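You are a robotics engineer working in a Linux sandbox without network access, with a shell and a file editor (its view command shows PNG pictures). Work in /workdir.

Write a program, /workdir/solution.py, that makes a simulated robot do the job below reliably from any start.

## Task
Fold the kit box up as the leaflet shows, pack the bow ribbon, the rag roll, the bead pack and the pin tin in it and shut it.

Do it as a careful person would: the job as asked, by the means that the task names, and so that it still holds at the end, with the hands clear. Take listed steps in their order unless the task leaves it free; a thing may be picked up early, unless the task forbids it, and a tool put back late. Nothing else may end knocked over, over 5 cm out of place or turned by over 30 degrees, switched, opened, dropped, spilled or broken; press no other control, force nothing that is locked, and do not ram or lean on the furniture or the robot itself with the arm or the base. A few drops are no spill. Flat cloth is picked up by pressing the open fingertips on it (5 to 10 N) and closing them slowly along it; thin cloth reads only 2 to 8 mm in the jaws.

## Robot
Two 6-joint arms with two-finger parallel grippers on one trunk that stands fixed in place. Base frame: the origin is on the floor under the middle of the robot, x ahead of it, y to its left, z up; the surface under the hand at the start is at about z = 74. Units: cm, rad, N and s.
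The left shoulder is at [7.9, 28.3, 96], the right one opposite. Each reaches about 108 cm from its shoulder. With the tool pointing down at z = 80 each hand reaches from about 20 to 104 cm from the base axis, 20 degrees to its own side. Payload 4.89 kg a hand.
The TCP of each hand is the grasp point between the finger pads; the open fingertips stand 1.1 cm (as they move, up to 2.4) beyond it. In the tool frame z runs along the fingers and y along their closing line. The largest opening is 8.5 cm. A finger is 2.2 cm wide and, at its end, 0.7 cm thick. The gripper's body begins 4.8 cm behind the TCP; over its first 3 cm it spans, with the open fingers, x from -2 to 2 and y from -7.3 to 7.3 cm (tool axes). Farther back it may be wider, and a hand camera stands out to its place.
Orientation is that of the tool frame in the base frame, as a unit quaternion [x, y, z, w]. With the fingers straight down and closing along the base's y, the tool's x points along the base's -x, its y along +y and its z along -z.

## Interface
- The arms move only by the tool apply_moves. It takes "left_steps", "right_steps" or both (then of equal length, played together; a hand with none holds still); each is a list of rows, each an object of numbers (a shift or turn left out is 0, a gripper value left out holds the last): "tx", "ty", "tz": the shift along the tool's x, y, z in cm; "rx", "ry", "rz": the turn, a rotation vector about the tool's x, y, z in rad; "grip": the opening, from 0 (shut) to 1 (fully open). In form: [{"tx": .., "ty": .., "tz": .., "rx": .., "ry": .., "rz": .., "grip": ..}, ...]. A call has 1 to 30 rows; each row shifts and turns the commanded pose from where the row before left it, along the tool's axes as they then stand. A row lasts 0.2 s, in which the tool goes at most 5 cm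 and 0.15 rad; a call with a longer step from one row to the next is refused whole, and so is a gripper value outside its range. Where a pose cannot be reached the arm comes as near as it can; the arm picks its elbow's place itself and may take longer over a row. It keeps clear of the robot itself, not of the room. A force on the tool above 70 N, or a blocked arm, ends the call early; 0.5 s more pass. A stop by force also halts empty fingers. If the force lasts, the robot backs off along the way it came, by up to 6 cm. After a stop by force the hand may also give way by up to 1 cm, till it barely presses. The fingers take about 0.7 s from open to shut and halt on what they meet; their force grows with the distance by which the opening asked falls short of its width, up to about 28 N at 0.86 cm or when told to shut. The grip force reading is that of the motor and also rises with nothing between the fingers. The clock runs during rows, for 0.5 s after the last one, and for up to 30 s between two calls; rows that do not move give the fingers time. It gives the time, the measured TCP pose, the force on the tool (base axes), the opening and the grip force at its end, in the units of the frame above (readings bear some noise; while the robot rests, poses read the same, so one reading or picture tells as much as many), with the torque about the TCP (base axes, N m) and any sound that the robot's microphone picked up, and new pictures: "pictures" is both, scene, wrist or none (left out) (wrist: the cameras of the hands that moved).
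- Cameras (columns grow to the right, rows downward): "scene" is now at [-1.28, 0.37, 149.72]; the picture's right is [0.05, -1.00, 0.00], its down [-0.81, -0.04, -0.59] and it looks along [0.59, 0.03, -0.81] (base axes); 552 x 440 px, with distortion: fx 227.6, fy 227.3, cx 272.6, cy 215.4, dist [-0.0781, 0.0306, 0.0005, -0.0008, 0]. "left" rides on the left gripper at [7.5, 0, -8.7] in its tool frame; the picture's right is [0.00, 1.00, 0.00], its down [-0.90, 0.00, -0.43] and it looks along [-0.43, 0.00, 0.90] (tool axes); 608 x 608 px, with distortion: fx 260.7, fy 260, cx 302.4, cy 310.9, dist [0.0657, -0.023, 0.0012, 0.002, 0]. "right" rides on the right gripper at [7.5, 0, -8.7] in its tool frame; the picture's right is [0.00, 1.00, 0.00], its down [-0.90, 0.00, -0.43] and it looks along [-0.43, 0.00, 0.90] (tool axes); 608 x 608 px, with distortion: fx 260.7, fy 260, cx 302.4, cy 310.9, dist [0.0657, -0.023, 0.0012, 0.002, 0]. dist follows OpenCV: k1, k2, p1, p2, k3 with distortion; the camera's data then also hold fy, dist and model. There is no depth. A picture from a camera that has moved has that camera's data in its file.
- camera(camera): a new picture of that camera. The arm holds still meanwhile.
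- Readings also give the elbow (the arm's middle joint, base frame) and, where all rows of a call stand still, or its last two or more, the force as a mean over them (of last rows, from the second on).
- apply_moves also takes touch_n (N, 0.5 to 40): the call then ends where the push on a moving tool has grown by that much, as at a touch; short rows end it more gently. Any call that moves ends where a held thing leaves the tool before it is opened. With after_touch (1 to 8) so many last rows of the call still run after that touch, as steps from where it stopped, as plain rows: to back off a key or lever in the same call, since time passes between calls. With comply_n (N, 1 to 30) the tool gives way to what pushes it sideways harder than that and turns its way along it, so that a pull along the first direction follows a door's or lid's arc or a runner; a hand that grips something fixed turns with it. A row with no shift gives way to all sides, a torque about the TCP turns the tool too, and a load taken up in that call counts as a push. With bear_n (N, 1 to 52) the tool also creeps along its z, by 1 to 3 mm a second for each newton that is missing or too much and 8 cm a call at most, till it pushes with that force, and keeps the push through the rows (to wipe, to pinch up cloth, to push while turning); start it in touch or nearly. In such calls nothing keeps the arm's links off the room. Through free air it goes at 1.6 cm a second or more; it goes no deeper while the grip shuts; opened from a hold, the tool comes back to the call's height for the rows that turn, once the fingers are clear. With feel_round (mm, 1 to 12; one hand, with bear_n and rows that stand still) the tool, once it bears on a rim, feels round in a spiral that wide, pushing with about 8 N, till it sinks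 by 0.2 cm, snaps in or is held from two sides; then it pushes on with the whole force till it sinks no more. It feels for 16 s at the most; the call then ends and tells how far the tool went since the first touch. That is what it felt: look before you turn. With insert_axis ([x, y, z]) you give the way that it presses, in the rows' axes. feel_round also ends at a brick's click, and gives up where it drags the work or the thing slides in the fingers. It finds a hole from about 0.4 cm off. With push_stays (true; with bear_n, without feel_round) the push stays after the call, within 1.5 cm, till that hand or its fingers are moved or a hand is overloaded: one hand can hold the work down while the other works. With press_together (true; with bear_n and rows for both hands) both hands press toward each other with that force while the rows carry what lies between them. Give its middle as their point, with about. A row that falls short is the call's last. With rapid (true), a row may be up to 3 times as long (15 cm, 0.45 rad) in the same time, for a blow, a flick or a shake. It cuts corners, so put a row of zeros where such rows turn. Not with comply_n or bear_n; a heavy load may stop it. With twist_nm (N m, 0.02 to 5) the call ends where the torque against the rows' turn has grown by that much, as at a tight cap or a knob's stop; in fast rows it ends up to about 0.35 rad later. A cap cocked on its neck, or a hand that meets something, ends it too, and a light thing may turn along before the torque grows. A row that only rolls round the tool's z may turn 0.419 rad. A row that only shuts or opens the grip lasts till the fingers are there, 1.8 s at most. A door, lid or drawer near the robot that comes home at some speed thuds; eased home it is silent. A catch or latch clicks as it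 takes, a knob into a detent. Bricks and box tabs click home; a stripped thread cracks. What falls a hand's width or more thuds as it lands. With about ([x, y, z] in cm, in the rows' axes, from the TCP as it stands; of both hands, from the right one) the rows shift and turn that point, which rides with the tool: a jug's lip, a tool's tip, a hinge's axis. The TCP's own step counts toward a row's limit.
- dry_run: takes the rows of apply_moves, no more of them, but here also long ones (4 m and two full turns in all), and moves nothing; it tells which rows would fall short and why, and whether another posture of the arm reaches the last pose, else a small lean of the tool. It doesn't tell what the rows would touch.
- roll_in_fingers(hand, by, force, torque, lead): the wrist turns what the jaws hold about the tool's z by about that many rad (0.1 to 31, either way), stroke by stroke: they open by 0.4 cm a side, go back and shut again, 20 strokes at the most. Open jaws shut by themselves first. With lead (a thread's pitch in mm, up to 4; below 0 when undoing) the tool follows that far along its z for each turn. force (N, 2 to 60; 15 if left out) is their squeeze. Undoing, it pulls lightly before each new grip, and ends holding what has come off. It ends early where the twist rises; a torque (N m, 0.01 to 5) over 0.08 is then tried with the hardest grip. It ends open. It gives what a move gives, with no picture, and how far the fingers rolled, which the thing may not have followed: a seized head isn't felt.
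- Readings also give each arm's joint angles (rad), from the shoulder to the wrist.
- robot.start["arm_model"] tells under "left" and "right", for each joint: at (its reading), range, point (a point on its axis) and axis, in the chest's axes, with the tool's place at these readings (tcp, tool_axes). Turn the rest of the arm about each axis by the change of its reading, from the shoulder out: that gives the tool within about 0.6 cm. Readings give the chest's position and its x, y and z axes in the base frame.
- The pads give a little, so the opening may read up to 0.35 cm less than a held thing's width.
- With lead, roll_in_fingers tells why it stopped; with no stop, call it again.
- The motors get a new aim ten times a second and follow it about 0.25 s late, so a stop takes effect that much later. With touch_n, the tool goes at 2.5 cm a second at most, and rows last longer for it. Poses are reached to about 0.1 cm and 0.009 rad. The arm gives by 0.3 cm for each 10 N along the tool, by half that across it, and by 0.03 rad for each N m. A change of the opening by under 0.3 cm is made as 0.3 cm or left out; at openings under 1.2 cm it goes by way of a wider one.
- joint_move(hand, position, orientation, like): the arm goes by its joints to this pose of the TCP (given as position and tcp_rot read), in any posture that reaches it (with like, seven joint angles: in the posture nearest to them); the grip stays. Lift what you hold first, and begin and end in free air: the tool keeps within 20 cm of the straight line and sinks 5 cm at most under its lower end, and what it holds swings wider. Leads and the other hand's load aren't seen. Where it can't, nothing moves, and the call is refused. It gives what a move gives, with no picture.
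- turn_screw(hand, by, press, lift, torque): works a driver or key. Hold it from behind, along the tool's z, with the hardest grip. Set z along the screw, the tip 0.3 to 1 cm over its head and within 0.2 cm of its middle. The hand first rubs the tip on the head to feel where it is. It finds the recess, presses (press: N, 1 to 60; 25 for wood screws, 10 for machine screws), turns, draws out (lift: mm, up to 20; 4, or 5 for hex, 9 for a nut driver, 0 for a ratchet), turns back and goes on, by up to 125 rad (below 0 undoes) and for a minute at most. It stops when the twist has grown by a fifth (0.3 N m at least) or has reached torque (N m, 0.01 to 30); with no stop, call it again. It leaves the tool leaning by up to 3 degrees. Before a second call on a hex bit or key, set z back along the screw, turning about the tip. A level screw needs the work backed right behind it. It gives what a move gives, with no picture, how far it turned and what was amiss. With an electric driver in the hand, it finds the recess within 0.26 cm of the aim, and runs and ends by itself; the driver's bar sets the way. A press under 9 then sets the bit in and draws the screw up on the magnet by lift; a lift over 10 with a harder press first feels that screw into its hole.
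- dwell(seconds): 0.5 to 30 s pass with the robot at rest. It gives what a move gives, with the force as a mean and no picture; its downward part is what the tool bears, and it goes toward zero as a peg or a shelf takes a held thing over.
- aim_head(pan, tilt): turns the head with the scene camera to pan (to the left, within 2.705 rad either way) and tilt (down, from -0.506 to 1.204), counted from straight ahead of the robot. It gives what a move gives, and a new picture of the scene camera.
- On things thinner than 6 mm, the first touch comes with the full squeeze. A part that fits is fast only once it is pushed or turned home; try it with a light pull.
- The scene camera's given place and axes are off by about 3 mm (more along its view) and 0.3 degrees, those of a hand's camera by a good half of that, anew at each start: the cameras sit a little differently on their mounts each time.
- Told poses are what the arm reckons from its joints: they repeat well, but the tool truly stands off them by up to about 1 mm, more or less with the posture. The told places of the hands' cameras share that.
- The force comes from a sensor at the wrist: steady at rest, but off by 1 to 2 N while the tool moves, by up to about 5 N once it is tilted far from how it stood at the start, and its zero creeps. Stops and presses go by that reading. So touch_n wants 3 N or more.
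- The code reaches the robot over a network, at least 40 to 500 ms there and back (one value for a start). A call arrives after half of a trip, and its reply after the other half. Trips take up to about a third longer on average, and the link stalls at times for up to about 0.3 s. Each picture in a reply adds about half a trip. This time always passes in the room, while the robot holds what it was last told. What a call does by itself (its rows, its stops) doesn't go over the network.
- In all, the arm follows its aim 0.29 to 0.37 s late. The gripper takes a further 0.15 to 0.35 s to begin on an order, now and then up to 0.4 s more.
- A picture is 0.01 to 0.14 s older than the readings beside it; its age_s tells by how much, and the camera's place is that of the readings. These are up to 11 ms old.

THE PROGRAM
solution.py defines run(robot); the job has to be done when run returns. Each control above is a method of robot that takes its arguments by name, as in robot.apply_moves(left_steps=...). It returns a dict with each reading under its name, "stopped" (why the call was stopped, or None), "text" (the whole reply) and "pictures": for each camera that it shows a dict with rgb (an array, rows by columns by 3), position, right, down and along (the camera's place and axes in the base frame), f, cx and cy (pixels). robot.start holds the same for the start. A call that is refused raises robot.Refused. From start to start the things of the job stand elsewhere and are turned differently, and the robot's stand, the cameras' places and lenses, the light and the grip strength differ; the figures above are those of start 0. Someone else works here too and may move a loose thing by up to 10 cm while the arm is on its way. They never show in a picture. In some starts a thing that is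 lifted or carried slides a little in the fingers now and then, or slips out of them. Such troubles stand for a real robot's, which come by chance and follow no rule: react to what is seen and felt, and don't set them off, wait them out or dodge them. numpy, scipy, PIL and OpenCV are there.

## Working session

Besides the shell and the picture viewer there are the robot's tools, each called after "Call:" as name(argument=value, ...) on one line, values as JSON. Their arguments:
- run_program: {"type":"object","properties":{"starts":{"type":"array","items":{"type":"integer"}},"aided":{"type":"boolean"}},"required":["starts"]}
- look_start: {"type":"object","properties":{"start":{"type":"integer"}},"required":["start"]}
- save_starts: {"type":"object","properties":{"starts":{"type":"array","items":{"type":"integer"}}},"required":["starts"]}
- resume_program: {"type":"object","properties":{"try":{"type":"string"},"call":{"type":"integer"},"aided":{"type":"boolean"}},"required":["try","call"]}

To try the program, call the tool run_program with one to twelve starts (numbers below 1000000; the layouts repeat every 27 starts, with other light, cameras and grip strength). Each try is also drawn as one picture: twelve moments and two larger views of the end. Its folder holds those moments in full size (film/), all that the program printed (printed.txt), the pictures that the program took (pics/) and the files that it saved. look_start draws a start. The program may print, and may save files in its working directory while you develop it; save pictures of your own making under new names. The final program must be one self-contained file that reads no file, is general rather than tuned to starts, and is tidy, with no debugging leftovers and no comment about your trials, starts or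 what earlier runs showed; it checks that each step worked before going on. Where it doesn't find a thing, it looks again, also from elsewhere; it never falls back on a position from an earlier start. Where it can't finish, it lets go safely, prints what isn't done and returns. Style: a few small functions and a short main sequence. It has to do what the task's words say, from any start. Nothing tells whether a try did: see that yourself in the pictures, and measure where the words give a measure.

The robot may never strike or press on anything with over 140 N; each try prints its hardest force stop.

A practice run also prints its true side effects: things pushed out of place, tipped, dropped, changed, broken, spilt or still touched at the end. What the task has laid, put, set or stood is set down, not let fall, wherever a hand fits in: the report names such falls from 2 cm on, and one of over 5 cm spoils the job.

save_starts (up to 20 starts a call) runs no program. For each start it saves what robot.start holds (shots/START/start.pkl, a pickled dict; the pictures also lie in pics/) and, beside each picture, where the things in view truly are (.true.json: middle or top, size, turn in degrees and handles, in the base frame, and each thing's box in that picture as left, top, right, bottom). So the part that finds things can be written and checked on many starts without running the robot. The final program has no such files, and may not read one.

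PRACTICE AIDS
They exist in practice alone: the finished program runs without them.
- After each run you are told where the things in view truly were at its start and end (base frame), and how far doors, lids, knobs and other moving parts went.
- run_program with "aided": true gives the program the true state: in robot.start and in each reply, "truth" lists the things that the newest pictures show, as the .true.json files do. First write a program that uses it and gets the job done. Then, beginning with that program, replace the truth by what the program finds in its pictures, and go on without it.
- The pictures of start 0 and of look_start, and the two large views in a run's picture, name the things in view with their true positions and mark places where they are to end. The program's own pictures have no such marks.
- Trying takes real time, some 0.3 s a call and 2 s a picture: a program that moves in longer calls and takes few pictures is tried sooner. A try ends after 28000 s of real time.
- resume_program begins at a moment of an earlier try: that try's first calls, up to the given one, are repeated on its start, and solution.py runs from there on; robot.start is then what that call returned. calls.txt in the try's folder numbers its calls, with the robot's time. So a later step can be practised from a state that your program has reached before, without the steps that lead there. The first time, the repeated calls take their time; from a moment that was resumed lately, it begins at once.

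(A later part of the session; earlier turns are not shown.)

```bash
cd /workdir; cat src/d_fit.py src/d_look.py
```

```text
# ---------------------------------------------------------------- measuring the box

def flat_lines(name):
    """Points on both rims of a panel's cut edges, each with its direction and the normals of the faces that meet there."""
    points, ways = trace(PANELS[name].outline, 0.8)
    out = np.cross(ways, Z)
    out *= np.sign(((points - points.mean(0)) * out).sum(1, keepdims=True))
    creases = [panel for key, panel in PANELS.items() if name in (key, panel.parent)]
    cut = np.all([np.abs((points - panel.crease) @ panel.way) > 0.05 for panel in creases], 0) & (name != 'base')
    return np.concatenate([np.stack([points + 0.15 * face, ways, out, face + 0 * out], 1)[cut] for face in (Z, -Z)])


def crease_lines(name, angle):
    """The like for the outside and the inside of a well bent crease, in the axes of the flat parent."""
    _, crease, way, outline = PANELS[name]
    points, _ = trace(outline, 0.8)
    points = points[(np.abs((points - crease) @ way) < 0.05) & (angle > 30)]
    axis = np.cross(way, Z)
    face, inward = rot(axis, angle) @ Z, rot(axis, angle / 2) @ Z
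    lines = [(-0.17 * inward, axis, -Z, -face), (0.15 / max(cos(angle / 2), 0.5) * inward, axis, 0 * Z, 0 * Z)]
    return np.concatenate([points[:, None] * [[1], [0], [0], [0]] + line for line in lines])


HINGES = list(PANELS)[1:]
CUTS = {name: flat_lines(name) for name in PANELS}
HULLS = {name: ConvexHull(panel.outline[:, :2]).equations for name, panel in PANELS.items()}
MOVES = np.array([[name in family(hinge) for hinge in HINGES] for name in PANELS])


def sighted(views, place, angles, names):
    """For each view, the points of the named panels' edges that it should show, their directions and panels."""
    frames = {name: folded(name, angles) for name in PANELS}
    parts = [(name, name, CUTS[name]) for name in names]
    parts += [(PANELS[name].parent, name, crease_lines(name, angles[name])) for name in names if name != 'base']
    lines = np.concatenate([flat @ frames[owner][0].T for owner, _, flat in parts])
    points = lines[:, 0] + np.concatenate([frames[owner][1] + 0 * flat[:, 0] for owner, _, flat in parts])
    owners, mates = (np.concatenate([[list(PANELS).index(part[k])] * len(part[2]) for part in parts]).astype(int) for k in (0, 1))
    inside = norm(lines[:, 2]) == 0
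    for view in views:
        eye = unplaced(view.eye, place)
        rays = unit(eye - points)
        seen = (np.einsum('nij,nj->ni', lines[:, 2:], rays).max(1) > 0.1) | inside
        seen &= np.abs((rays * lines[:, 1]).sum(1)) < 0.95
        for k, (name, (R, t)) in enumerate(frames.items()):
            start, way = (points - t) @ R - 0.15 * Z, rays @ R
            far = -start[:, 2] / np.where(np.abs(way[:, 2]) < 1e-6, 1e-6, way[:, 2])
            within = ((start + far[:, None] * way)[:, :2] @ HULLS[name][:, :2].T + HULLS[name][:, 2]).max(1) < 0.2
            seen &= ~(within & (far > 0) & (inside | (owners != k) & (mates != k)))
        seen[seen] = view.shows(placed(points[seen], place))
        if seen.any():
            yield view, placed(points[seen], place), lines[seen, 1] @ rot(Z, place[1]).T, owners[seen]


def support(views, place, angles, names, spread):
    """For each point of the panels' edges in sight, how well the pictures bear it out."""
    return np.concatenate([[]] + [nearest(*edges(view, points, ways, 4)[:2], spread)[0]
                                  for view, points, ways, _ in sighted(views, place, angles, names)])


def turn_rates(points, slopes, centre, axis):
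    """Pixels that lines move for each degree of a turn about an axis."""
    return np.radians(np.cross(points - centre, slopes) @ axis)


def shift_search(views, place, angles, names):
    """The score and place, within 2.4 cm and 5 degrees, that put the panels' edges best onto those seen."""
    steps = np.array(list(itertools.product(*[np.linspace(-size, size, 17) for size in (2.4, 2.4, 5)])), np.float32)
    scores = -norm(steps * [1, 1, 0.4])
    for view, points, ways, _ in sighted(views, place, angles, names):
        points, ways = points[::3], ways[::3]
        _, strengths, slopes = edges(view, points, ways, 45)
        table = np.max([np.roll(strengths, k, 1) * np.exp(-k * k / 10) for k in range(-5, 6)], 0) - 0.4
        rates = np.c_[slopes[:, :2], turn_rates(points, slopes, place[0], Z)].astype(np.float32)
        scores += np.take_along_axis(table, np.clip(rates @ steps.T + 45.5, 0, 90).astype(int), 1).sum(0)
    best = steps[scores.argmax()]
    return scores.max(), (place[0] + best * [1, 1, 0], place[1] + best[2])


def bent(angles, name, angle):
    """The angles with one crease bent; the inner wall shares its bend with the top strip, and a bent lid keeps its slope."""
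    trial = {**angles, name: angle}
    if name == 'inner':
        trial['top'] = angle
    if name == 'back' and angles['lid'] > 5:
        trial['lid'] += angles['back'] - angle
    return trial


def best_trial(views, place, name, trials, spread):
    """Of pairs of a cost and angles, the angles that put a panel and all that hang on it best onto the edges seen."""
    return max(trials, key=lambda trial: (support(views, place, trial[1], family(name), spread) - 0.45).sum() - trial[0])[1]


def hinge_search(views, place, angles, name, reach=120):
    """Try the bends of one crease that lie within reach."""
    bends = np.arange(-30 if name in EARS else -3, 100 if name in ROLL + LID[:2] else 125, 1.5 if name in LID[:2] else 3)
    costs = 7 * np.abs(bends - angles[name]) / reach
    trials = [(cost, bent(angles, name, angle)) for cost, angle in zip(costs, bends) if cost < 7]
    return best_trial(views, place, name, [(0, angles)] + trials, 2)


def pair_search(views, place, angles, wall, leaf):
    """Try the bends of a wall together with those that the leaf on it can keep."""
    trials = [(0, bent({**angles, wall: a}, leaf, b)) for a in range(2, 96, 4) for b in range(0, min(a + 50, 98), 2)]
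    return best_trial(views, place, wall, trials, 3)


def refine(cell, views, place, angles, doubt):
    """Fit the place, the angles and the cameras' mounts; doubt is how far each may be from what was thought."""
    now = np.r_[place[0][:2], place[1], [angles[name] for name in HINGES], cell.mounts['left'], cell.mounts['right']]
    thought, prior = now.copy(), block_diag(np.diag(1 / np.square(doubt)), cell.trust)
    mounts = dict(cell.mounts)
    for spread in (3, 2.2, 1.6, 1.3, 1.1, 1.1):
        normal, pull = prior.copy(), prior @ (thought - now)
        for view in views:
            view.remount(mounts[view.name])
        for view, points, ways, owners in sighted(views, place, angles, PANELS):
            offsets, strengths, slopes = edges(view, points, ways, 7)
            weights, misses = nearest(offsets, strengths, spread)
            rates = np.zeros((len(points), len(now)))
            rates[:, :3] = np.c_[slopes[:, :2], turn_rates(points, slopes, place[0], Z)]
            for k, name in enumerate(HINGES):
                parent, crease, way, _ = PANELS[name]
                centre, end = placed(on_panel(parent, angles, np.array([crease, crease + np.cross(way, Z)])), place)
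                rates[:, 3 + k] = MOVES[owners, k] * turn_rates(points, slopes, centre, end - centre)
            at = len(doubt) + 6 * list(SIDE).index(view.name)
            rates[:, at:at + 6] = -np.c_[slopes @ view.axes.T, turn_rates(points, slopes, view.eye, view.axes.T)]
            normal += rates.T @ (rates * weights[:, None]) / 40
            pull += rates.T @ (misses * weights) / 40
        now += np.linalg.solve(normal, pull)
        place, angles = (np.r_[now[:2], TABLE], now[2]), {**angles, **dict(zip(HINGES, now[3:]))}
        mounts.update(zip(SIDE, now[-12:].reshape(2, 6)))
    return place, angles, mounts, np.linalg.inv(normal)


def fit(cell, views, expected, starts):
    """The mean support of the edges, and the box's place, angles, the mounts and their covariance."""
    moved = [name for hinge in expected for name in family(hinge)]
    steady = [name for name in PANELS if name not in moved]
    place = max((shift_search(views, start, cell.angles, steady) for start in starts), key=lambda item: item[0])[1]
    fast = SIDES + EARS[:2] + ROLL if locked(cell.angles) and 'inner' not in expected else ()
    pair = next((names for names in (ROLL, LID[:2]) if names[-1] in expected), ())
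    doubt, fits = [1, 1, 2] + [8 if name in moved else 0.1 if name in fast else 3 for name in HINGES], []
    for angles in [cell.angles] + ([pair_search(views, place, cell.angles, pair[0], pair[-1])] if pair else []):
        for name in SIDES + EARS + ROLL + LID:
            if name in expected and name not in pair or name in EARS and name in moved and angles[PANELS[name].parent] > 45:
                angles = hinge_search(views, place, angles, name)
            elif name in SIDES + EARS and name not in fast and angles[name] > 45:
                angles = hinge_search(views, place, angles, name, 21)
        found = refine(cell, views, place, angles, doubt)
        weights = support(views, *found[:2], PANELS, 1.5)
        fits.append(((weights - 0.45).sum(), weights.sum() / (len(weights) + 20), found))
    return max(fits, key=lambda item: item[0])[1:]


def measure(cell, views, expected):
    """Fit the box to the pictures, near its place or else farther round it; tells whether they bear the fit out."""
    origin, yaw = cell.place
    around = [(origin + (x, y, 0), yaw + turn) for x, y, turn in itertools.product(range(-16, 17, 4), range(-16, 17, 4), (-9, 0, 9))]
    for starts in ([cell.place], around):
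        score, found = fit(cell, views, expected, starts)
        if score > 0.56:
            cell.place, cell.angles, cell.mounts, covariance = found
            cell.trust = np.linalg.inv(covariance[-12:, -12:])
            return True
    return False


def unmoved(cell, hand, least=0.5):
    """Whether a glance from where the hand stands shows the box's edges where they were."""
    weights = support([cell.view(hand)], cell.place, cell.angles, PANELS, 2.5)
    return weights.sum() >= least * len(weights)


# ---------------------------------------------------------------- looking

def sight(target, way, slant, roll, far):
    """A pose from which the hand's camera sees a point clear of the fingers."""
    R = rot(Z, way) @ rot(Y, slant) @ upright(heading(roll)) @ rot(Y, 8.5)
    eye = target + far * (sin(slant) * heading(way) + cos(slant) * Z)
    return eye - R @ [7.5, 0, -8.7 - tip_length(8.5)], R, 8.5


def view_from(cell, hand, target, way, far=30, slants=(30, 15)):
    """A picture of a point of the box frame, taken as nearly from that way as an arm allows."""
    now, jobs = cell.aim[hand][1][:, 0] @ rot(Z, cell.place[1]), []
    for turn, slant, roll in itertools.product((0, 30, -30, 60, -60, 90, -90, 180), slants, range(0, 360, 45)):
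        pose = sight(np.array(target, float), way + turn, slant, roll, far)
        jobs.append(Option(abs(turn) / 60 + abs(slant - slants[0]) / 20 + norm(pose[1][:, 0] - now) / 3, [pose]))
    for hands in ((hand,), tuple(SIDE)):
        choice = cell.choose(Task(cell.angles, jobs, hands=hands, footing=None), cell.place)
        if choice.room > 1:
            break
    cell.bring(choice)
    return cell.view(choice.hand)


def look(cell, hand, **expected):
    """Measure the box from two sides; the named panels may have turned to anywhere round the expected angles."""
    loose = {name: cell.angles[name] for name in LID[:3] if cell.angles['lid'] > 5}
    expected = cell.unseen = {**loose, **cell.unseen, **expected}
    cell.angles.update(expected)
    name = ['base', *expected][-1]
    target, way = on_panel(name, cell.angles, PANELS[name].outline.mean(0)), np.degrees(np.arctan2(*PANELS[name].way[1::-1]))
    if 'lid' in expected:
        target, way = on_panel('lid', cell.angles, 22 * Y), 0
    views, slants = [], (45, 30) if 'lid' in expected or expected.get(name, 90) < 36 else (30, 15)
    for attempt, turn in itertools.product(range(4), (0, 180)):
        with contextlib.suppress(Failed):
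            views.append(view_from(cell, hand, target if attempt == 0 else 5 * Y, way + turn + 50 * attempt, 30 + 3 * attempt, slants))
        if turn and len(views) > 1 and measure(cell, views, expected):
            cell.unseen = {}
            return
    raise Failed('the box is not to be seen as it should be')


def note_things(cell, views):
    """Find the blank, the board, the leaflet and the table; tells whether all were clearly seen."""
    score, cell.place, cell.board, leaflet, cell.table = find_things(views)
    cell.avoid(board=placed(sheet(BOARD + 0.9 * Z), cell.board), leaflet=leaflet_points(leaflet), walls=wall_points(cell.table),
               goods=placed(sheet(rectangle(-3, 3, -15.5, 15.5, 3.4)), cell.board))
    return score > 0.7


def survey(cell):
    """Find everything on the table, then measure the blank and how the hands' cameras sit."""
    views, (pan, _) = [cell.shown(camera) for camera in cell.mounts], cell.reply['head pan, tilt']
    for hand in SIDE:
        cell.move(hand, [raised(cell.aim[hand], max(0, TABLE + 31 - cell.aim[hand][0][2]))])
    for swing, turn in ((55, 0), (25, -0.4), (0, 0.4)):
        for hand in SIDE:
            cell.travel(hand, parking(hand, swing))
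        cell.reply = cell.robot.aim_head(pan=pan + turn, tilt=0.85)
        views += [cell.view(camera) for camera in (cell.mounts if turn else ['scene'])]
        if note_things(cell, views):
            break
    else:
        raise Failed('the blank, the goods board or the leaflet is not to be seen')
    near = [view_from(cell, hand, (0, y, 0), way, 34, (20, 35, 50)) for hand in SIDE for y, way in ((-4, 0), (-10, 270), (14, 180))]
    note_things(cell, views + near)
    if not measure(cell, near, {}):
        look(cell, 'right')


# ---------------------------------------------------------------- making room

def sliding(angles, shift, turn):
    """Slide the box by a standing side wall; without a turn, open fingertips on its base will do."""
    walls, grips, jobs = [name for name in SIDES if angles[name] > 70], [], []
    for name, y, camera, lean in itertools.product(walls, (0, 4, -4), (1, -1), (0, 25, -25, 45, -45)):
        _, crease, way, _ = PANELS[name]
        grip = crease + 3 * way + y * Y, rot(Z, lean) @ np.column_stack([camera * Y, np.cross(-way, camera * Y), -way]), 0.0
        grips.append((abs(lean) / 100, carried([grip], *folded(name, upheld(angles)))[0], shift))
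    for a, b in itertools.product(range(0, 360, 90), range(0, 360, 30)) if turn == 0 else ():
        grips.append((1, (0.3 * Z + 2.5 * heading(a), upright(heading(b)), 8.0), shift + 0.6 * unit(shift)))
    for cost, grip, by in grips:
        path, gap = [posed([grip], (t * by, t * turn))[0] for t in np.linspace(0, 1, 12)], max(grip[2], 3)
        jobs.append(Option(cost, [raised(gaping(grip, gap), 7), grip, path[-1], raised(gaping(path[-1], gap), 7)], path))
    tips = [(np.eye(3), 0 * Z)] * 2 + [(rot(Z, turn), shift)] * 2
    return Task(angles, jobs, touched=('base', *walls), footing=None, tips=tips)


def slide(cell, step):
    """Shift and turn the box by a step in its own frame."""
    choice = cell.choose(sliding(cell.angles, step * [1, 1, 0], step[2]), cell.place)
    cell.bring(choice)
    hand, (_, (_, grip, end, clear), path) = choice.hand, choice.job
    if unmoved(cell, hand, 0.4):
        if grip[2] == 0:
            cell.work(hand, [gaping(grip, 3)] + [grip] * 6 + path + [end] + [gaping(end, 3)] * 5, step=1.2)
        else:
            cell.work(hand, [raised(grip, 1.5), grip], step=2)
            cell.work(hand, [grip] * 5 + path, step=1.2, bear_n=14)
        cell.work(hand, [clear], step=2)
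        cell.place = stepped(cell.place, step)
    look(cell, hand)


def stepped(place, step):
    return placed(step * [1, 1, 0], place), place[1] + step[2]


def way_free(cell, card, step):
    """Whether the box can slide by a step, on the table and clear of all else."""
    places = [stepped(cell.place, t * step) for t in np.linspace(1, 0, 8)]
    if depth_inside(cell.table, placed(FOOTING, places[0])).min() < 1:
        return False
    gaps = [cell.fixtures.query(placed(card, place), distance_upper_bound=3)[0].min() for place in places]
    return gaps[0] > 1.5 and min(gaps) > min(gaps[-1], 1.5) - 0.3


def best_slide(cell, tasks):
    """The room for the tasks after the best slide, less the way's cost; and that slide, or None."""
    turns = range(-48, 49, 6) if max(cell.angles[name] for name in SIDES) > 70 else [0]
    steps = np.array(list(itertools.product(range(-24, 25, 2), range(-24, 25, 2), turns)), float)
    costs = norm(steps * [1, 1, 0.3]) / 15
    keep = (costs > 0) & ((costs < 0.7) | (np.sum(steps / [2, 2, 6], 1) % 3 == 0))
    card, best = card_points(cell.angles)[::3], (min(cell.choose(task, cell.place).room for task in tasks) + 0.3, None)
    for cost, step in sorted(zip(costs[keep], steps[keep]), key=lambda item: item[0]):
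        score = 1.5 - cost
        if score < best[0]:
            break
        if way_free(cell, card, step):
            for task in tasks:
                score = min(score, cell.choose(task, stepped(cell.place, step)).room - cost) if score > best[0] else score
            if score > best[0] and cell.choose(sliding(cell.angles, step * [1, 1, 0], step[2]), cell.place).room > 0.2:
                best = score, step
    return best


def make_room(cell, *tasks):
    """Slide the box to where all the tasks have room."""
    for _ in range(4):
        if min(cell.choose(task, cell.place).room for task in tasks) > 0.3:
            return
        step = best_slide(cell, tasks)[1]
        if step is None:
            return
        slide(cell, step)


def approach(cell, task):
    """Bring the hands to a task, and see that the box is still in its place."""
    for least in (0.5, 0.4, 0.3, 0.2):
        make_room(cell, task)
        choice = cell.choose(task, cell.place)
        cell.bring(choice)
        if unmoved(cell, choice.hand, least):
            return choice
        look(cell, choice.hand)
    raise Failed('the box does not stay in its place')
```

```bash
cd /workdir; cat src/e_fold.py
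```

```text
# ---------------------------------------------------------------- side walls, wings and flap

def astride(site, inner, tilt, gap):
    """Jaws across a crease, tilted inward, with the inner fingertip at (out, up) of it."""
    crease, way, axes = site
    R = rot(np.cross(way, Z), tilt) @ axes
    out, up = np.array(inner) + gap / 2 * np.array([cos(tilt), sin(tilt)])
    return crease * [1, 1, 0] + out * way + up * Z + 1.1 * np.sign(np.round(axes[2, 0], 3)) * R[:, 0], R, gap


def stroke(site, length, start, push=0.0):
    """One finger pins the card, the other sticks to a low panel's edge and lifts it as the hand tilts."""
    inset, height = 7.9 - length * cos(start), max(length * sin(start), 0.2)
    poses = [astride(site, (-inset, 0.3), -2, 8.5)]
    for tilt in np.r_[[-2] * 6, np.arange(-2, 20, 1.0)]:
        tip = np.array([-inset, 0.3 + 0.7 * sin(max(tilt, 0))])
        foot = tip + height * np.array([-sin(tilt), cos(tilt)]) - [0, 0.15]
        along, squeeze = foot @ [cos(tilt), sin(tilt)], np.interp(tilt, [-2, 2, 20], [0.6, 1.1, 1.4])
        gap = np.sqrt(along ** 2 + length ** 2 - foot @ foot) - along
        poses.append(astride(site, tip + [(squeeze + push * sin(tilt)) / 2, -push], tilt, gap - squeeze))
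    return poses


def scoop(site, length, start, lead=0.4, sink=0.5):
    """Pinch a panel between its edge and its inner face, so that it stands up in the jaws."""
    height = min(length * sin(start) - 0.3, 2.4)

    def at(angle, gap):
        width = (0.3 + height * cos(angle)) / sin(angle)
        middle = length * cos(angle) + 0.15 * sin(angle) - width / 2
        return astride(site, (middle - gap / 2, length * sin(angle) - height - sink), 0, gap)
    angles = np.arange(start, 90.1, 0.5)
    widths = (0.3 + height * cos(angles)) / sin(angles)
    gaps = np.arange(widths[0] - lead, 1.2, -0.33)
    poses, angle = [at(start, widths[0] + 1.6)] + [at(start, gaps[0] if len(gaps) else 0.0)] * 6, start
    for gap in gaps[1:]:
        poses.append(at(angle, gap))
        angle = np.interp(-gap - lead, -widths, angles)
        poses.append(at(angle, gap))
    return poses + [at(a, 0.0) for a in np.r_[angle, np.linspace(angle, 90, 10)]], length - height - sink / 2


def bend(site, radius, angle):
    """Shut jaws on a panel's faces."""
    return astride(site, (radius * cos(angle), 0.15 + radius * sin(angle)), angle - 90, 0.0)


def on_edge(site, length, angle, press):
    """Shut fingertips pressed on a panel's edge."""
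    press = np.interp(angle, [95, 140], [press, 0.15])
    return astride(site, (length * cos(angle), 0.15 + length * sin(angle) + 0.15 * abs(cos(angle)) - press), 0, 0.0)


def span(name):
    """How far a panel reaches from its crease."""
    return ((PANELS[name].outline - PANELS[name].crease) @ PANELS[name].way).max()


def raising(angles, name, tilt):
    _, middle, way, _ = PANELS[name]
    across, length, jobs = np.cross(Z, way), span(name), []
    for at, camera, lean in itertools.product((0,) if name in WINGS else (0, -3, 3), (1, -1), (-24, -12, 0, 12, 24)):
        site = middle + at * across, way, rot(way, lean) @ upright(camera * across)
        first, *_, last = stroke(site, length, 0)
        poses = [raised(first, 7), first, last, scoop(site, length, 22)[0][0], bend(site, length - 1.6, tilt)]
        jobs.append(Option(abs(lean) / 15 + abs(at) / 10, poses, site))
    return Task(angles, jobs, touched=family(name))


def lift_edge(cell, hand, site, length, start):
    """Make a stroke that bears on the card with about 24 N."""
    first = stroke(site, length, start)[0]
    cell.work(hand, [raised(first, z) for z in (3, 1.2, 0.5, 0.2, -0.1, -0.4, -0.7, -0.9)], step=2)
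    push = 0.9 * np.clip(24 / max(cell.force(hand)[2], 1), 0.7, 1.7)
    cell.work(hand, stroke(site, length, start, push)[1:])
    tip, R, _ = cell.aim[hand]
    cell.move(hand, [(tip + push * Z, R, 8.5)] * 4 + posed([raised(first, 7)], cell.place))


def bend_over(cell, hand, site, length, start, tilt, hold):
    (first, *poses), radius = scoop(site, length, start)
    tilts = [bend(site, radius, angle) for angle in np.linspace(90, tilt, 12)]
    cell.work(hand, [raised(first, 5), raised(first, 1), first], step=2)
    cell.work(hand, poses + tilts[:1] * 2 + tilts)
    cell.wait(hold)
    free = gaping(tilts[0], 4 if tilt > 140 else 6)
    cell.work(hand, tilts[::-2] + tilts[:1] + [free] * 5 + [raised(free, 6)])


def topple(cell, hand, site, length, start, end):
    """Press on a standing panel's edge with about 8 N and drag it inward and down."""
    first = on_edge(site, length, start, 0.35)
    cell.work(hand, [raised(first, 3)] * 5 + [raised(first, 0.8)], step=2)
    idle = cell.force(hand)[2]
    cell.work(hand, [first] * 3, step=0.4)
    press = 0.35 * np.clip(8 / max(cell.force(hand)[2] - idle, 1), 1, 2)
    poses = [on_edge(site, length, angle, press) for angle in np.r_[start, np.linspace(start, end, 28)]]
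    cell.work(hand, poses)
    cell.wait(0.5 if end < 170 else 15)
    cell.work(hand, [raised(pose, 0.5 + press - 0.35) for pose in poses[:5:-3]] + [raised(first, 6)])


def fold_up(cell, name, least, tilt, hold, end):
    """Lift a panel by strokes, bend it over in the jaws, and press it farther if it still springs back too far."""
    length = span(name)
    for _ in range(10):
        if cell.angles[name] >= least:
            return
        choice = approach(cell, raising(cell.angles, name, tilt))
        hand, site, start = choice.hand, choice.job.data, max(cell.angles[name], 0)
        if length * sin(start) < 1.7:
            lift_edge(cell, hand, site, length, start)
            expected = start + 9
        elif start < least - 16 or not end:
            tilt += 1.6 * (least + 6 - start) * (start > least - 16)
            bend_over(cell, hand, site, length, start, tilt, hold)
            expected = 0.6 * (tilt - 15) + hold / 6
        else:
            topple(cell, hand, site, length, start, end)
            expected, end = 0.6 * (end - 15), min(end + 4, 172)
        look(cell, hand, **{name: expected})
    raise Failed(f'the {name} does not stand')


def raise_sides(cell):
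    """The side that is the easier to get at comes first, since the box can only be turned by a standing wall."""
    for name in sorted(SIDES, key=lambda side: -best_slide(cell, [raising(cell.angles, side, 149)])[0]):
        fold_up(cell, name, 82, 149, 30, 160)


# ---------------------------------------------------------------- ears

def pin_options(spots):
    """Open fingertips on the card, leaning about their closing line with the camera on top."""
    options = []
    for (x, y), way, lean in itertools.product(spots, range(0, 360, 30), (10, 25, 38)):
        R = rot(np.cross(Z, heading(way)), lean) @ upright(-heading(way))
        pose = np.array([x, y, 0.3 + 1.1 * sin(lean)]) - 1.1 * cos(lean) * heading(way), R, 8.0
        options.append(Option(lean / 100, [raised(pose, 7), pose]))
    return options


def pin(cell, hand, pose):
    """Press the card onto the table; the push stays while the other hand works."""
    cell.work(hand, [raised(pose, 1.5), raised(pose, 0.05)], step=2)
    cell.move(hand, [cell.aim[hand]] * 8, bear_n=25, push_stays=True, insert_axis=(pose[1].T @ -Z).tolist())


def ear_grip(name, angles, turn, camera, lean):
    """Jaws on an ear's faces, with the fingers along its crease."""
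    _, crease, way, _ = PANELS[name]
    out = np.sign(crease[0]) * X
    grip = crease + 5.2 * way, rot(Z, lean) @ np.column_stack([camera * way, np.cross(-out, camera * way), -out]), 0.0
    return carried([grip], *folded(name, {**upheld(angles), name: turn}))[0]


def turning_in(angles, name, over):
    jobs = []
    for camera, lean in itertools.product((1, -1), (0, 15, -15)):
        path = [ear_grip(name, angles, turn, camera, lean) for turn in np.linspace(angles[name], over, 24)]
        above, clear = (backed(gaping(ear_grip(name, angles, turn, camera, lean), 3), 7) for turn in (angles[name], 97))
        jobs.append(Option(abs(lean) / 15, [above] + path[::4] + [path[-1], clear], path))
    pins = pin_options(itertools.product((-4, 4), (-17.5, 19, 27)))
    return Task(angles, jobs, pins, touched=(name, PANELS[name].parent))


def fold_ear(cell, name, over=157):
    """Roll an ear inward in the jaws, while the other hand keeps the box from turning along."""
    corner = PANELS[name].crease * Y + PANELS[PANELS[name].parent].crease * X
    for _ in range(4):
        start = cell.angles[name]
        if start >= 88:
            return
        _, _, hand, job, hold = approach(cell, turning_in(cell.angles, name, over))
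        path, end = job.data, int(np.interp(97, [start, over], [0, 23]))
        pin(cell, OTHER[hand], hold.poses[1])
        cell.work(hand, [gaping(path[0], 3)] + path[:1] * 5, step=2)
        lifted = [raised(turned(pose, corner, X, 1.5 * np.sign(corner[1])), 0.25) for pose in path]
        cell.work(hand, lifted)
        cell.wait(12)
        free = gaping(path[end], 3)
        cell.work(hand, lifted[:end:-1] + [path[end]] + [free] * 4 + [backed(free, 7)])
        cell.work(OTHER[hand], [raised(hold.poses[1], 1.5), hold.poses[0]], step=2)
        look(cell, hand, **{name: 0.65 * (over - 15)})
        over = min(over + 5, 167) if cell.angles[name] > 70 else over
    if cell.angles[name] < 88:
        raise Failed(f'the {name} does not stay in')


# ---------------------------------------------------------------- front and back wall

def tipping(angles, wall):
    """The grip is high and near the pivot and bears on the table, so that the box tips even if it slips in the jaws."""
    _, pivot, ahead, _ = PANELS[wall]
    axis, turns, jobs = np.cross(Z, ahead), np.linspace(0, 92, 31), []
    for name, camera, lean in itertools.product(SIDES, (1, -1), (45, 53, 35, 25)[:4 if wall == 'front' else 2]):
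        _, crease, way, _ = PANELS[name]
        R, t = folded(name, upheld(angles))
        grip = R @ (crease + 2.9 * way + 7.5 * ahead) + t, R @ np.column_stack([camera * Y, np.cross(-way, camera * Y), -way]), 0.0
        grip = turned(grip, grip[0], R @ Z * np.sign(R[0, 2] * axis[0]), -lean)
        path = [raised(turned(grip, pivot, axis, turn), -min(turn / 50, 0.25)) for turn in turns]
        jobs.append(Option(abs(lean - 45) / 30, [gaping(shifted(backed(grip, 2), 4.5 * R @ way), 3)] + path[::6], path))
    tips = [(rot(axis, turn), pivot - rot(axis, turn) @ pivot) for turn in np.r_[0, turns[::6]]]
    return Task(angles, jobs, touched=SIDES + EARS + (wall,), footing=np.r_[FOOTING, PANELS[wall].outline], tips=tips)


def tip_over(cell, wall, least):
    """Hold a side wall and tip the box onto its front or back wall, so that the table folds that wall."""
    for _ in range(4):
        if cell.angles[wall] >= least:
            return
        _, _, hand, (_, (above, *_), path), _ = approach(cell, tipping(cell.angles, wall))
        free = gaping(path[0], 3)
        cell.work(hand, [backed(free, 2), free] + path[:1] * 6, step=2)
        cell.work(hand, path[1:])
        cell.wait(20)
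        cell.work(hand, path[::-1] + [free] * 5 + [backed(free, 2), above])
        look(cell, hand, **{wall: 38})
    if cell.angles[wall] < least - 6:
        raise Failed(f'the {wall} wall does not rise')


def on_inner(front, top, inner, along, lift):
    return on_panel('inner', dict(zip(ROLL, (front, top, inner))), np.array([0, -15.14 - along, -lift]))


def finger_on(state, camera):
    """state: the box's drift, the three creases, distance along the inner wall, lift off it, lean, gap, finger (-1 outer, 1 inner)."""
    drift, *spot, lean, gap, finger = state
    turn = rot(X, -lean)
    return on_inner(*spot) + drift * Y - finger * gap / 2 * turn @ Y, turn @ upright(camera * X), gap


def gripping(front, top, inner, along=3.3, gap=0):
    return 0, front, top, inner, along, -0.15, front + top + inner - 90, gap, 0


def squeezing(top, inner, less):
    """One fingertip on the inner wall and one on the front wall, equally far from their fold."""
    line = on_inner(90, top, inner, 3.5, 0) - on_panel('front', {'front': 90}, np.array([0, -11, 0]))
    return 1, 90, top, inner, 3.5, -0.2, -np.degrees(np.arctan2(line[2], line[1])), norm(line) - less, 1


# States of the front wall and the hand, and the rows to each: bend the wall in the jaws, hold it down
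# with the outer finger, hand it over to the inner one, reach round the front wall and squeeze.
ROLLING = [(gripping(88, 12, 12), 12), (gripping(91, 35, 29), 10), ((0, 91, 35, 29, 3.3, 0, 65, 0.3, -1), 1),
           ((0, 91, 36, 30, 3.3, 0, 64, 3, -1), 8), ((0, 91, 42, 33, 3.3, 0, 20, 3, -1), 10), ((0, 91, 45, 35, 3.3, 0, -15, 3, -1), 8),
           ((0.3, 91, 45, 35, 3.3, 0, -15, 0, -1), 14), ((0.4, 91, 45, 35, 3.3, 0, 0, 0, 1), 5),
           ((0.6, 91, 50, 34, 3.3, 0, 5, 6.5, 1), 24), ((0.6, 91, 60, 28, 3.3, 0, -35, 6.5, 1), 10),
           (squeezing(68, 22, 0.2), 6), (squeezing(90, 35, 0.5), 8), (squeezing(90, 60, 0.5), 8)]


def pinching(camera, height, gap):
    return np.array([0, -7.82 + max(gap - 1, 0) / 2, height]), upright(camera * X), gap


def rolling_in(angles):
    now = [angles[name] for name in ROLL]
    states = [gripping(*now, 9, 3), gripping(*now, gap=3), gripping(*now)] + [state for state, _ in ROLLING]
    jobs = [Option(0, [finger_on(state, camera) for state in states], camera) for camera in (1, -1)]
    return Task(angles, jobs, touched=EARS[:2], held=ROLL)


def pinch_walls(cell, hand, camera):
    """Shut the jaws on the front wall, the ears and the inner wall; tells whether these lie flat together."""
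    shut = pinching(camera, 1, 0)
    cell.work(hand, [pinching(camera, 1, gap) for gap in (3.2, 2.8, 2.4, 2, 1.6, 1.2)] + [shut] * 6)
    for lean in (0, 6, -6, 0, 6, -6, 0):
        if cell.reply[hand + '_finger_gap'] > 1.15:
            cell.work(hand, [turned(shut, shut[0], X, lean)] * 12)
    return 0.7 < cell.reply[hand + '_finger_gap'] <= 1.15


def lock_in(cell, hand, camera):
    """Draw the pinched inner wall down till both its tabs click, and press the wall's top flat."""
    shut, heard, tries = pinching(camera, 1, 0), cell.clicks, 0
    cell.work(hand, [pinching(camera, z, 3.2) for z in (2.2, 2.2, 2.2, 1.5)])
    while tries < 3 and cell.clicks < heard + 2 and pinch_walls(cell, hand, camera):
        cell.work(hand, [raised(shut, -1.8)] * 3 + [shut], step=0.3)
        cell.work(hand, [gaping(shut, 3.2)] * 4)
        tries += 1
    cell.work(hand, [gaping(shut, 8.5)] * 6 + [raised(gaping(shut, 8.5), 9)])
    if tries:
        top = shifted(shut, 0.1 * Y + 3 * Z)
        cell.work(hand, [raised(top, 5)] * 5 + [raised(top, 2), top, top, raised(top, 7)], step=0.7)


def roll_in(cell):
    """Roll the inner wall over the ears and lock it."""
    for _ in range(3):
        if locked(cell.angles):
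            return cell.angles.update(dict.fromkeys(SIDES + EARS[:2] + ROLL, 90.0))
        tip_over(cell, 'front', 35)
        _, _, hand, (_, (_, around, grip, *_), camera), _ = approach(cell, rolling_in(cell.angles))
        cell.work(hand, [around] + [grip] * 5, step=2)
        state = gripping(*(cell.angles[name] for name in ROLL))
        for key, n in ROLLING:
            cell.work(hand, [finger_on(s, camera) for s in between([state, key], n)])
            state = key
        lock_in(cell, hand, camera)
        cell.place = stepped(cell.place, Y)
        look(cell, hand, front=90, top=90, inner=90)
    raise Failed('the inner wall does not lock')


# ---------------------------------------------------------------- the lid

WELL_BENT = 46


def lifting_lid(angles):
    states = between([(angles['back'], angles['lid']), (40, 56)], 14) + between([(40, 56), (42, 25)], 7)
    jobs = []
    for wing, camera, lean, y in itertools.product(WINGS, (1, -1), (30, 40, 50, 60), (21, 23, 25)):
        grip = np.array([PANELS[wing].crease[0], y, 0.6 + 1.1 * sin(lean)]), rot(X, -lean) @ upright(camera * Y), 0.0
        path = [raised(carried([grip], *folded('lid', {'back': back, 'lid': lid}))[0], 0.05)
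                for back, lid in [(angles['back'], angles['lid'])] + states]
        R, t = folded('lid', {'back': 42, 'lid': 25})
        path.append(turned(path[-1], R @ PANELS[wing].crease + t, R @ np.cross(PANELS[wing].way, Z), 10))
        clear = backed(gaping(path[-1], 3.5), 7)
        jobs.append(Option(lean / 100, [backed(gaping(path[0], 3), 7)] + path[:15:7] + [clear], path))
    return Task(angles, jobs, touched=LID)


def raise_lid(cell):
    """Take the lid by a wing and bend it up, so that it can be pushed from behind."""
    for _ in range(3):
        if cell.angles['back'] + cell.angles['lid'] > 52:
            return
        _, _, hand, (_, (*_, clear), path), _ = approach(cell, lifting_lid(cell.angles))
        cell.work(hand, [gaping(path[0], 3)] + path[:1] * 5, step=2)
        cell.work(hand, path[1:] + [gaping(path[-1], 3.5)] * 4 + [clear])
        look(cell, hand, back=42, lid=22)
    if cell.angles['back'] + cell.angles['lid'] < 45:
        raise Failed('the lid does not rise')


def leaning(point, lean, aside):
    """Both fingertips against something from behind."""
    turn = rot(X, -lean)
    return point + aside * X + 1.1 * turn @ Y, turn @ upright(Y), 7.0


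def behind_lid(state, aside):
    """On the lid's back, or on its top edge while that stands out farther."""
    back, total, along, lean = state
    point, edge = on_panel('lid', {'back': back, 'lid': total - back}, np.array([[0, 14.45 + along, 0], [0, 31.9, 0]]))
    return leaning(np.array([0, max(point[1], edge[1]), point[2]]), lean, aside)


def on_flap(state, camera):
    """One fingertip on the flap, 2.6 cm from the lid, and the other just over the lid."""
    total, flap, tilt, slack = state
    gap = 2.6 * sin(flap) / sin(180 - total + tilt) + slack
    point = on_panel('flap', {'back': 90, 'lid': total - 90, 'flap': flap}, np.array([0, 34.35, 0]))
    return point + gap / 2 * rot(X, tilt) @ Y, rot(X, tilt) @ upright(camera * X), gap


def on_lid(state, camera):
    total, tilt, gap = state
    point = on_panel('lid', {'back': 90, 'lid': total - 90}, np.array([0, 28.3, 0]))
    return point - gap / 2 * rot(X, tilt) @ Y, rot(X, tilt) @ upright(camera * X), gap


def lid_push(angles, aside):
    """Poses that push the lid over; a lid that is already well bent would give way, so it is pushed near its hinge."""
    back, total, end = angles['back'], angles['back'] + angles['lid'], (90, 155, 7.5, 20)
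    if angles['lid'] > WELL_BENT:
        keys = [(back, total, 1.8, 0), (91, 91 + min(angles['lid'], 58), 2.2, 15), (90, 155, 4, 20), end, end]
    else:
        keys = [(back, total, 15, 0)] + [key for key in ((62, 90, 14.5, 0), (88, 128, 14.3, 0), (90, 138, 12, 10), end) if key[1] > total + 5]
    return [behind_lid(state, aside) for state in keys[:1] + between(keys, 7)]


def closing(angles):
    """One hand pushes the lid over.  The other follows the flap's arc till it meets it, wherever it stands, and tucks it in."""
    pins, jobs = [], []
    for aside in (0, 2.5, -2.5):
        push, stop = lid_push(angles, aside), leaning(np.array([0, 9.35, 4.3]), 15, aside)
        first = shifted(push[0], 1.5 * Y)
        pins.append(Option(abs(aside) / 5, [backed(first, 6), first, push[-1], stop], [first] + push))
    tuck = [(145, np.clip(angles['flap'] - 6, 50, 64), 12, 0.9), (158, 70, 15, 0.3), (158, 93, 22, 0.3), (159, 118, 30, 0.3), (168, 118, 30, 0.3)]
    for camera in (1, -1):
        poses = [on_flap(state, camera) for state in tuck]
        down = [on_lid(state, camera) for state in between([(168, 30, poses[-1][2]), (171, 16, 4.8), (175, 8, 5.2), (181.5, 8, 5.2)], 7)]
        block = np.array([0, -10.1, 3.5]), rot(X, 45 if angles['lid'] > WELL_BENT else 30) @ upright(camera * X), 0.0
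        way = [backed(block, 8), block, raised(backed(block, 8), 6), backed(poses[0], 5)] + poses + down[-1:] + [raised(down[-1], 7)]
        jobs.append(Option(0, way, ([on_flap(state, camera) for state in tuck[:1] + between(tuck, 7)], down)))
    return Task(angles, jobs, pins, touched=ROLL, held=LID)


def push_lid(cell, hand, ready, block, over, push):
    """Push the lid over from behind, while a fingertip at the front wall keeps the box from sliding off."""
    rear = OTHER[hand]
    moves = (hand, [block]), (rear, push[:-7]), (hand, [ready]), (rear, push[-7:]), (hand, over)
    if all(cell.work(who, poses, touch_n=30) for who, poses in moves):
        cell.place = stepped(cell.place, -0.3 * Y)
        cell.angles.update(back=88, lid=65)
        if unmoved(cell, hand, 0.3):
            return True
    reached = np.argmin([norm(pose[0] - cell.aim[rear][0]) for pose in posed(push, cell.place)])
    cell.work(rear, push[reached::-1] + [backed(push[0], 6)])
    cell.move(hand, [backed(cell.aim[hand], 6)])
    return False


def hold_down(cell, hand, pose):
    """Keep the lid pressed till its creases have set, and let go gently."""
    cell.wait(30)
    cell.work(hand, [raised(pose, 1)], step=0.2)
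    cell.work(hand, [raised(pose, 7)], step=1)


def tuck_in(cell, hand, tuck, down, stop):
    """Bend the flap in behind the front wall and press the lid down, while the other hand backs the box."""
    rear = OTHER[hand]
    cell.work(hand, tuck[:8], step=2)
    cell.work(rear, [shifted(stop, Y + 4 * Z), shifted(stop, Y), stop], step=2)
    cell.work(hand, tuck[8:22])
    tucked = cell.work(hand, tuck[22:] + down[:-4], touch_n=10)
    if tucked:
        cell.work(hand, down[-4:])
    cell.work(rear, [shifted(stop, Y), shifted(stop, 8 * Y + Z)], step=2)
    if tucked:
        hold_down(cell, hand, down[-1])
    else:
        tip, R, gap = cell.aim[hand]
        cell.move(hand, [raised((tip, R, gap + 1), z) for z in (0, 0, 0.5, 1, 2, 4, 8, 12)], step=2)
    return tucked


def close_over(cell):
    raise_lid(cell)
    _, _, hand, (_, (ready, block, *over), (tuck, down)), (_, (*_, stop), push) = approach(cell, closing(cell.angles))
    if push_lid(cell, hand, ready, block, over[:2], push) and tuck_in(cell, hand, tuck, down, stop):
        return look(cell, hand, back=88, lid=91, flap=89)
    look(cell, hand, back=50, lid=40, flap=72)


def pressing(angles):
    totals, jobs = np.linspace(angles['back'] + angles['lid'] - 6, 181.5, 14), []
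    for way in range(0, 360, 45):
        path = [(on_lid((total, 0, 0), 1)[0], upright(heading(way)), 0.0) for total in totals]
        jobs.append(Option(0, [raised(path[0], 6), path[-1]], path))
    return Task(angles, jobs, touched=ROLL + LID)


def press_lid(cell):
    """Press home a lid whose flap is already behind the front wall."""
    _, _, hand, (_, _, path), _ = approach(cell, pressing(cell.angles))
    cell.work(hand, path, step=1, touch_n=25)
    hold_down(cell, hand, posed([cell.aim[hand]], inverse(cell.place))[0])
    look(cell, hand, back=88, lid=91, flap=89)


def shut_lid(cell):
    for tries_left in (3, 2, 1, 0):
        total = cell.angles['back'] + cell.angles['lid']
        if total > 176:
            return
        if not tries_left:
            raise Failed('the lid does not stay shut')
        (press_lid if total > 158 else close_over)(cell)
```

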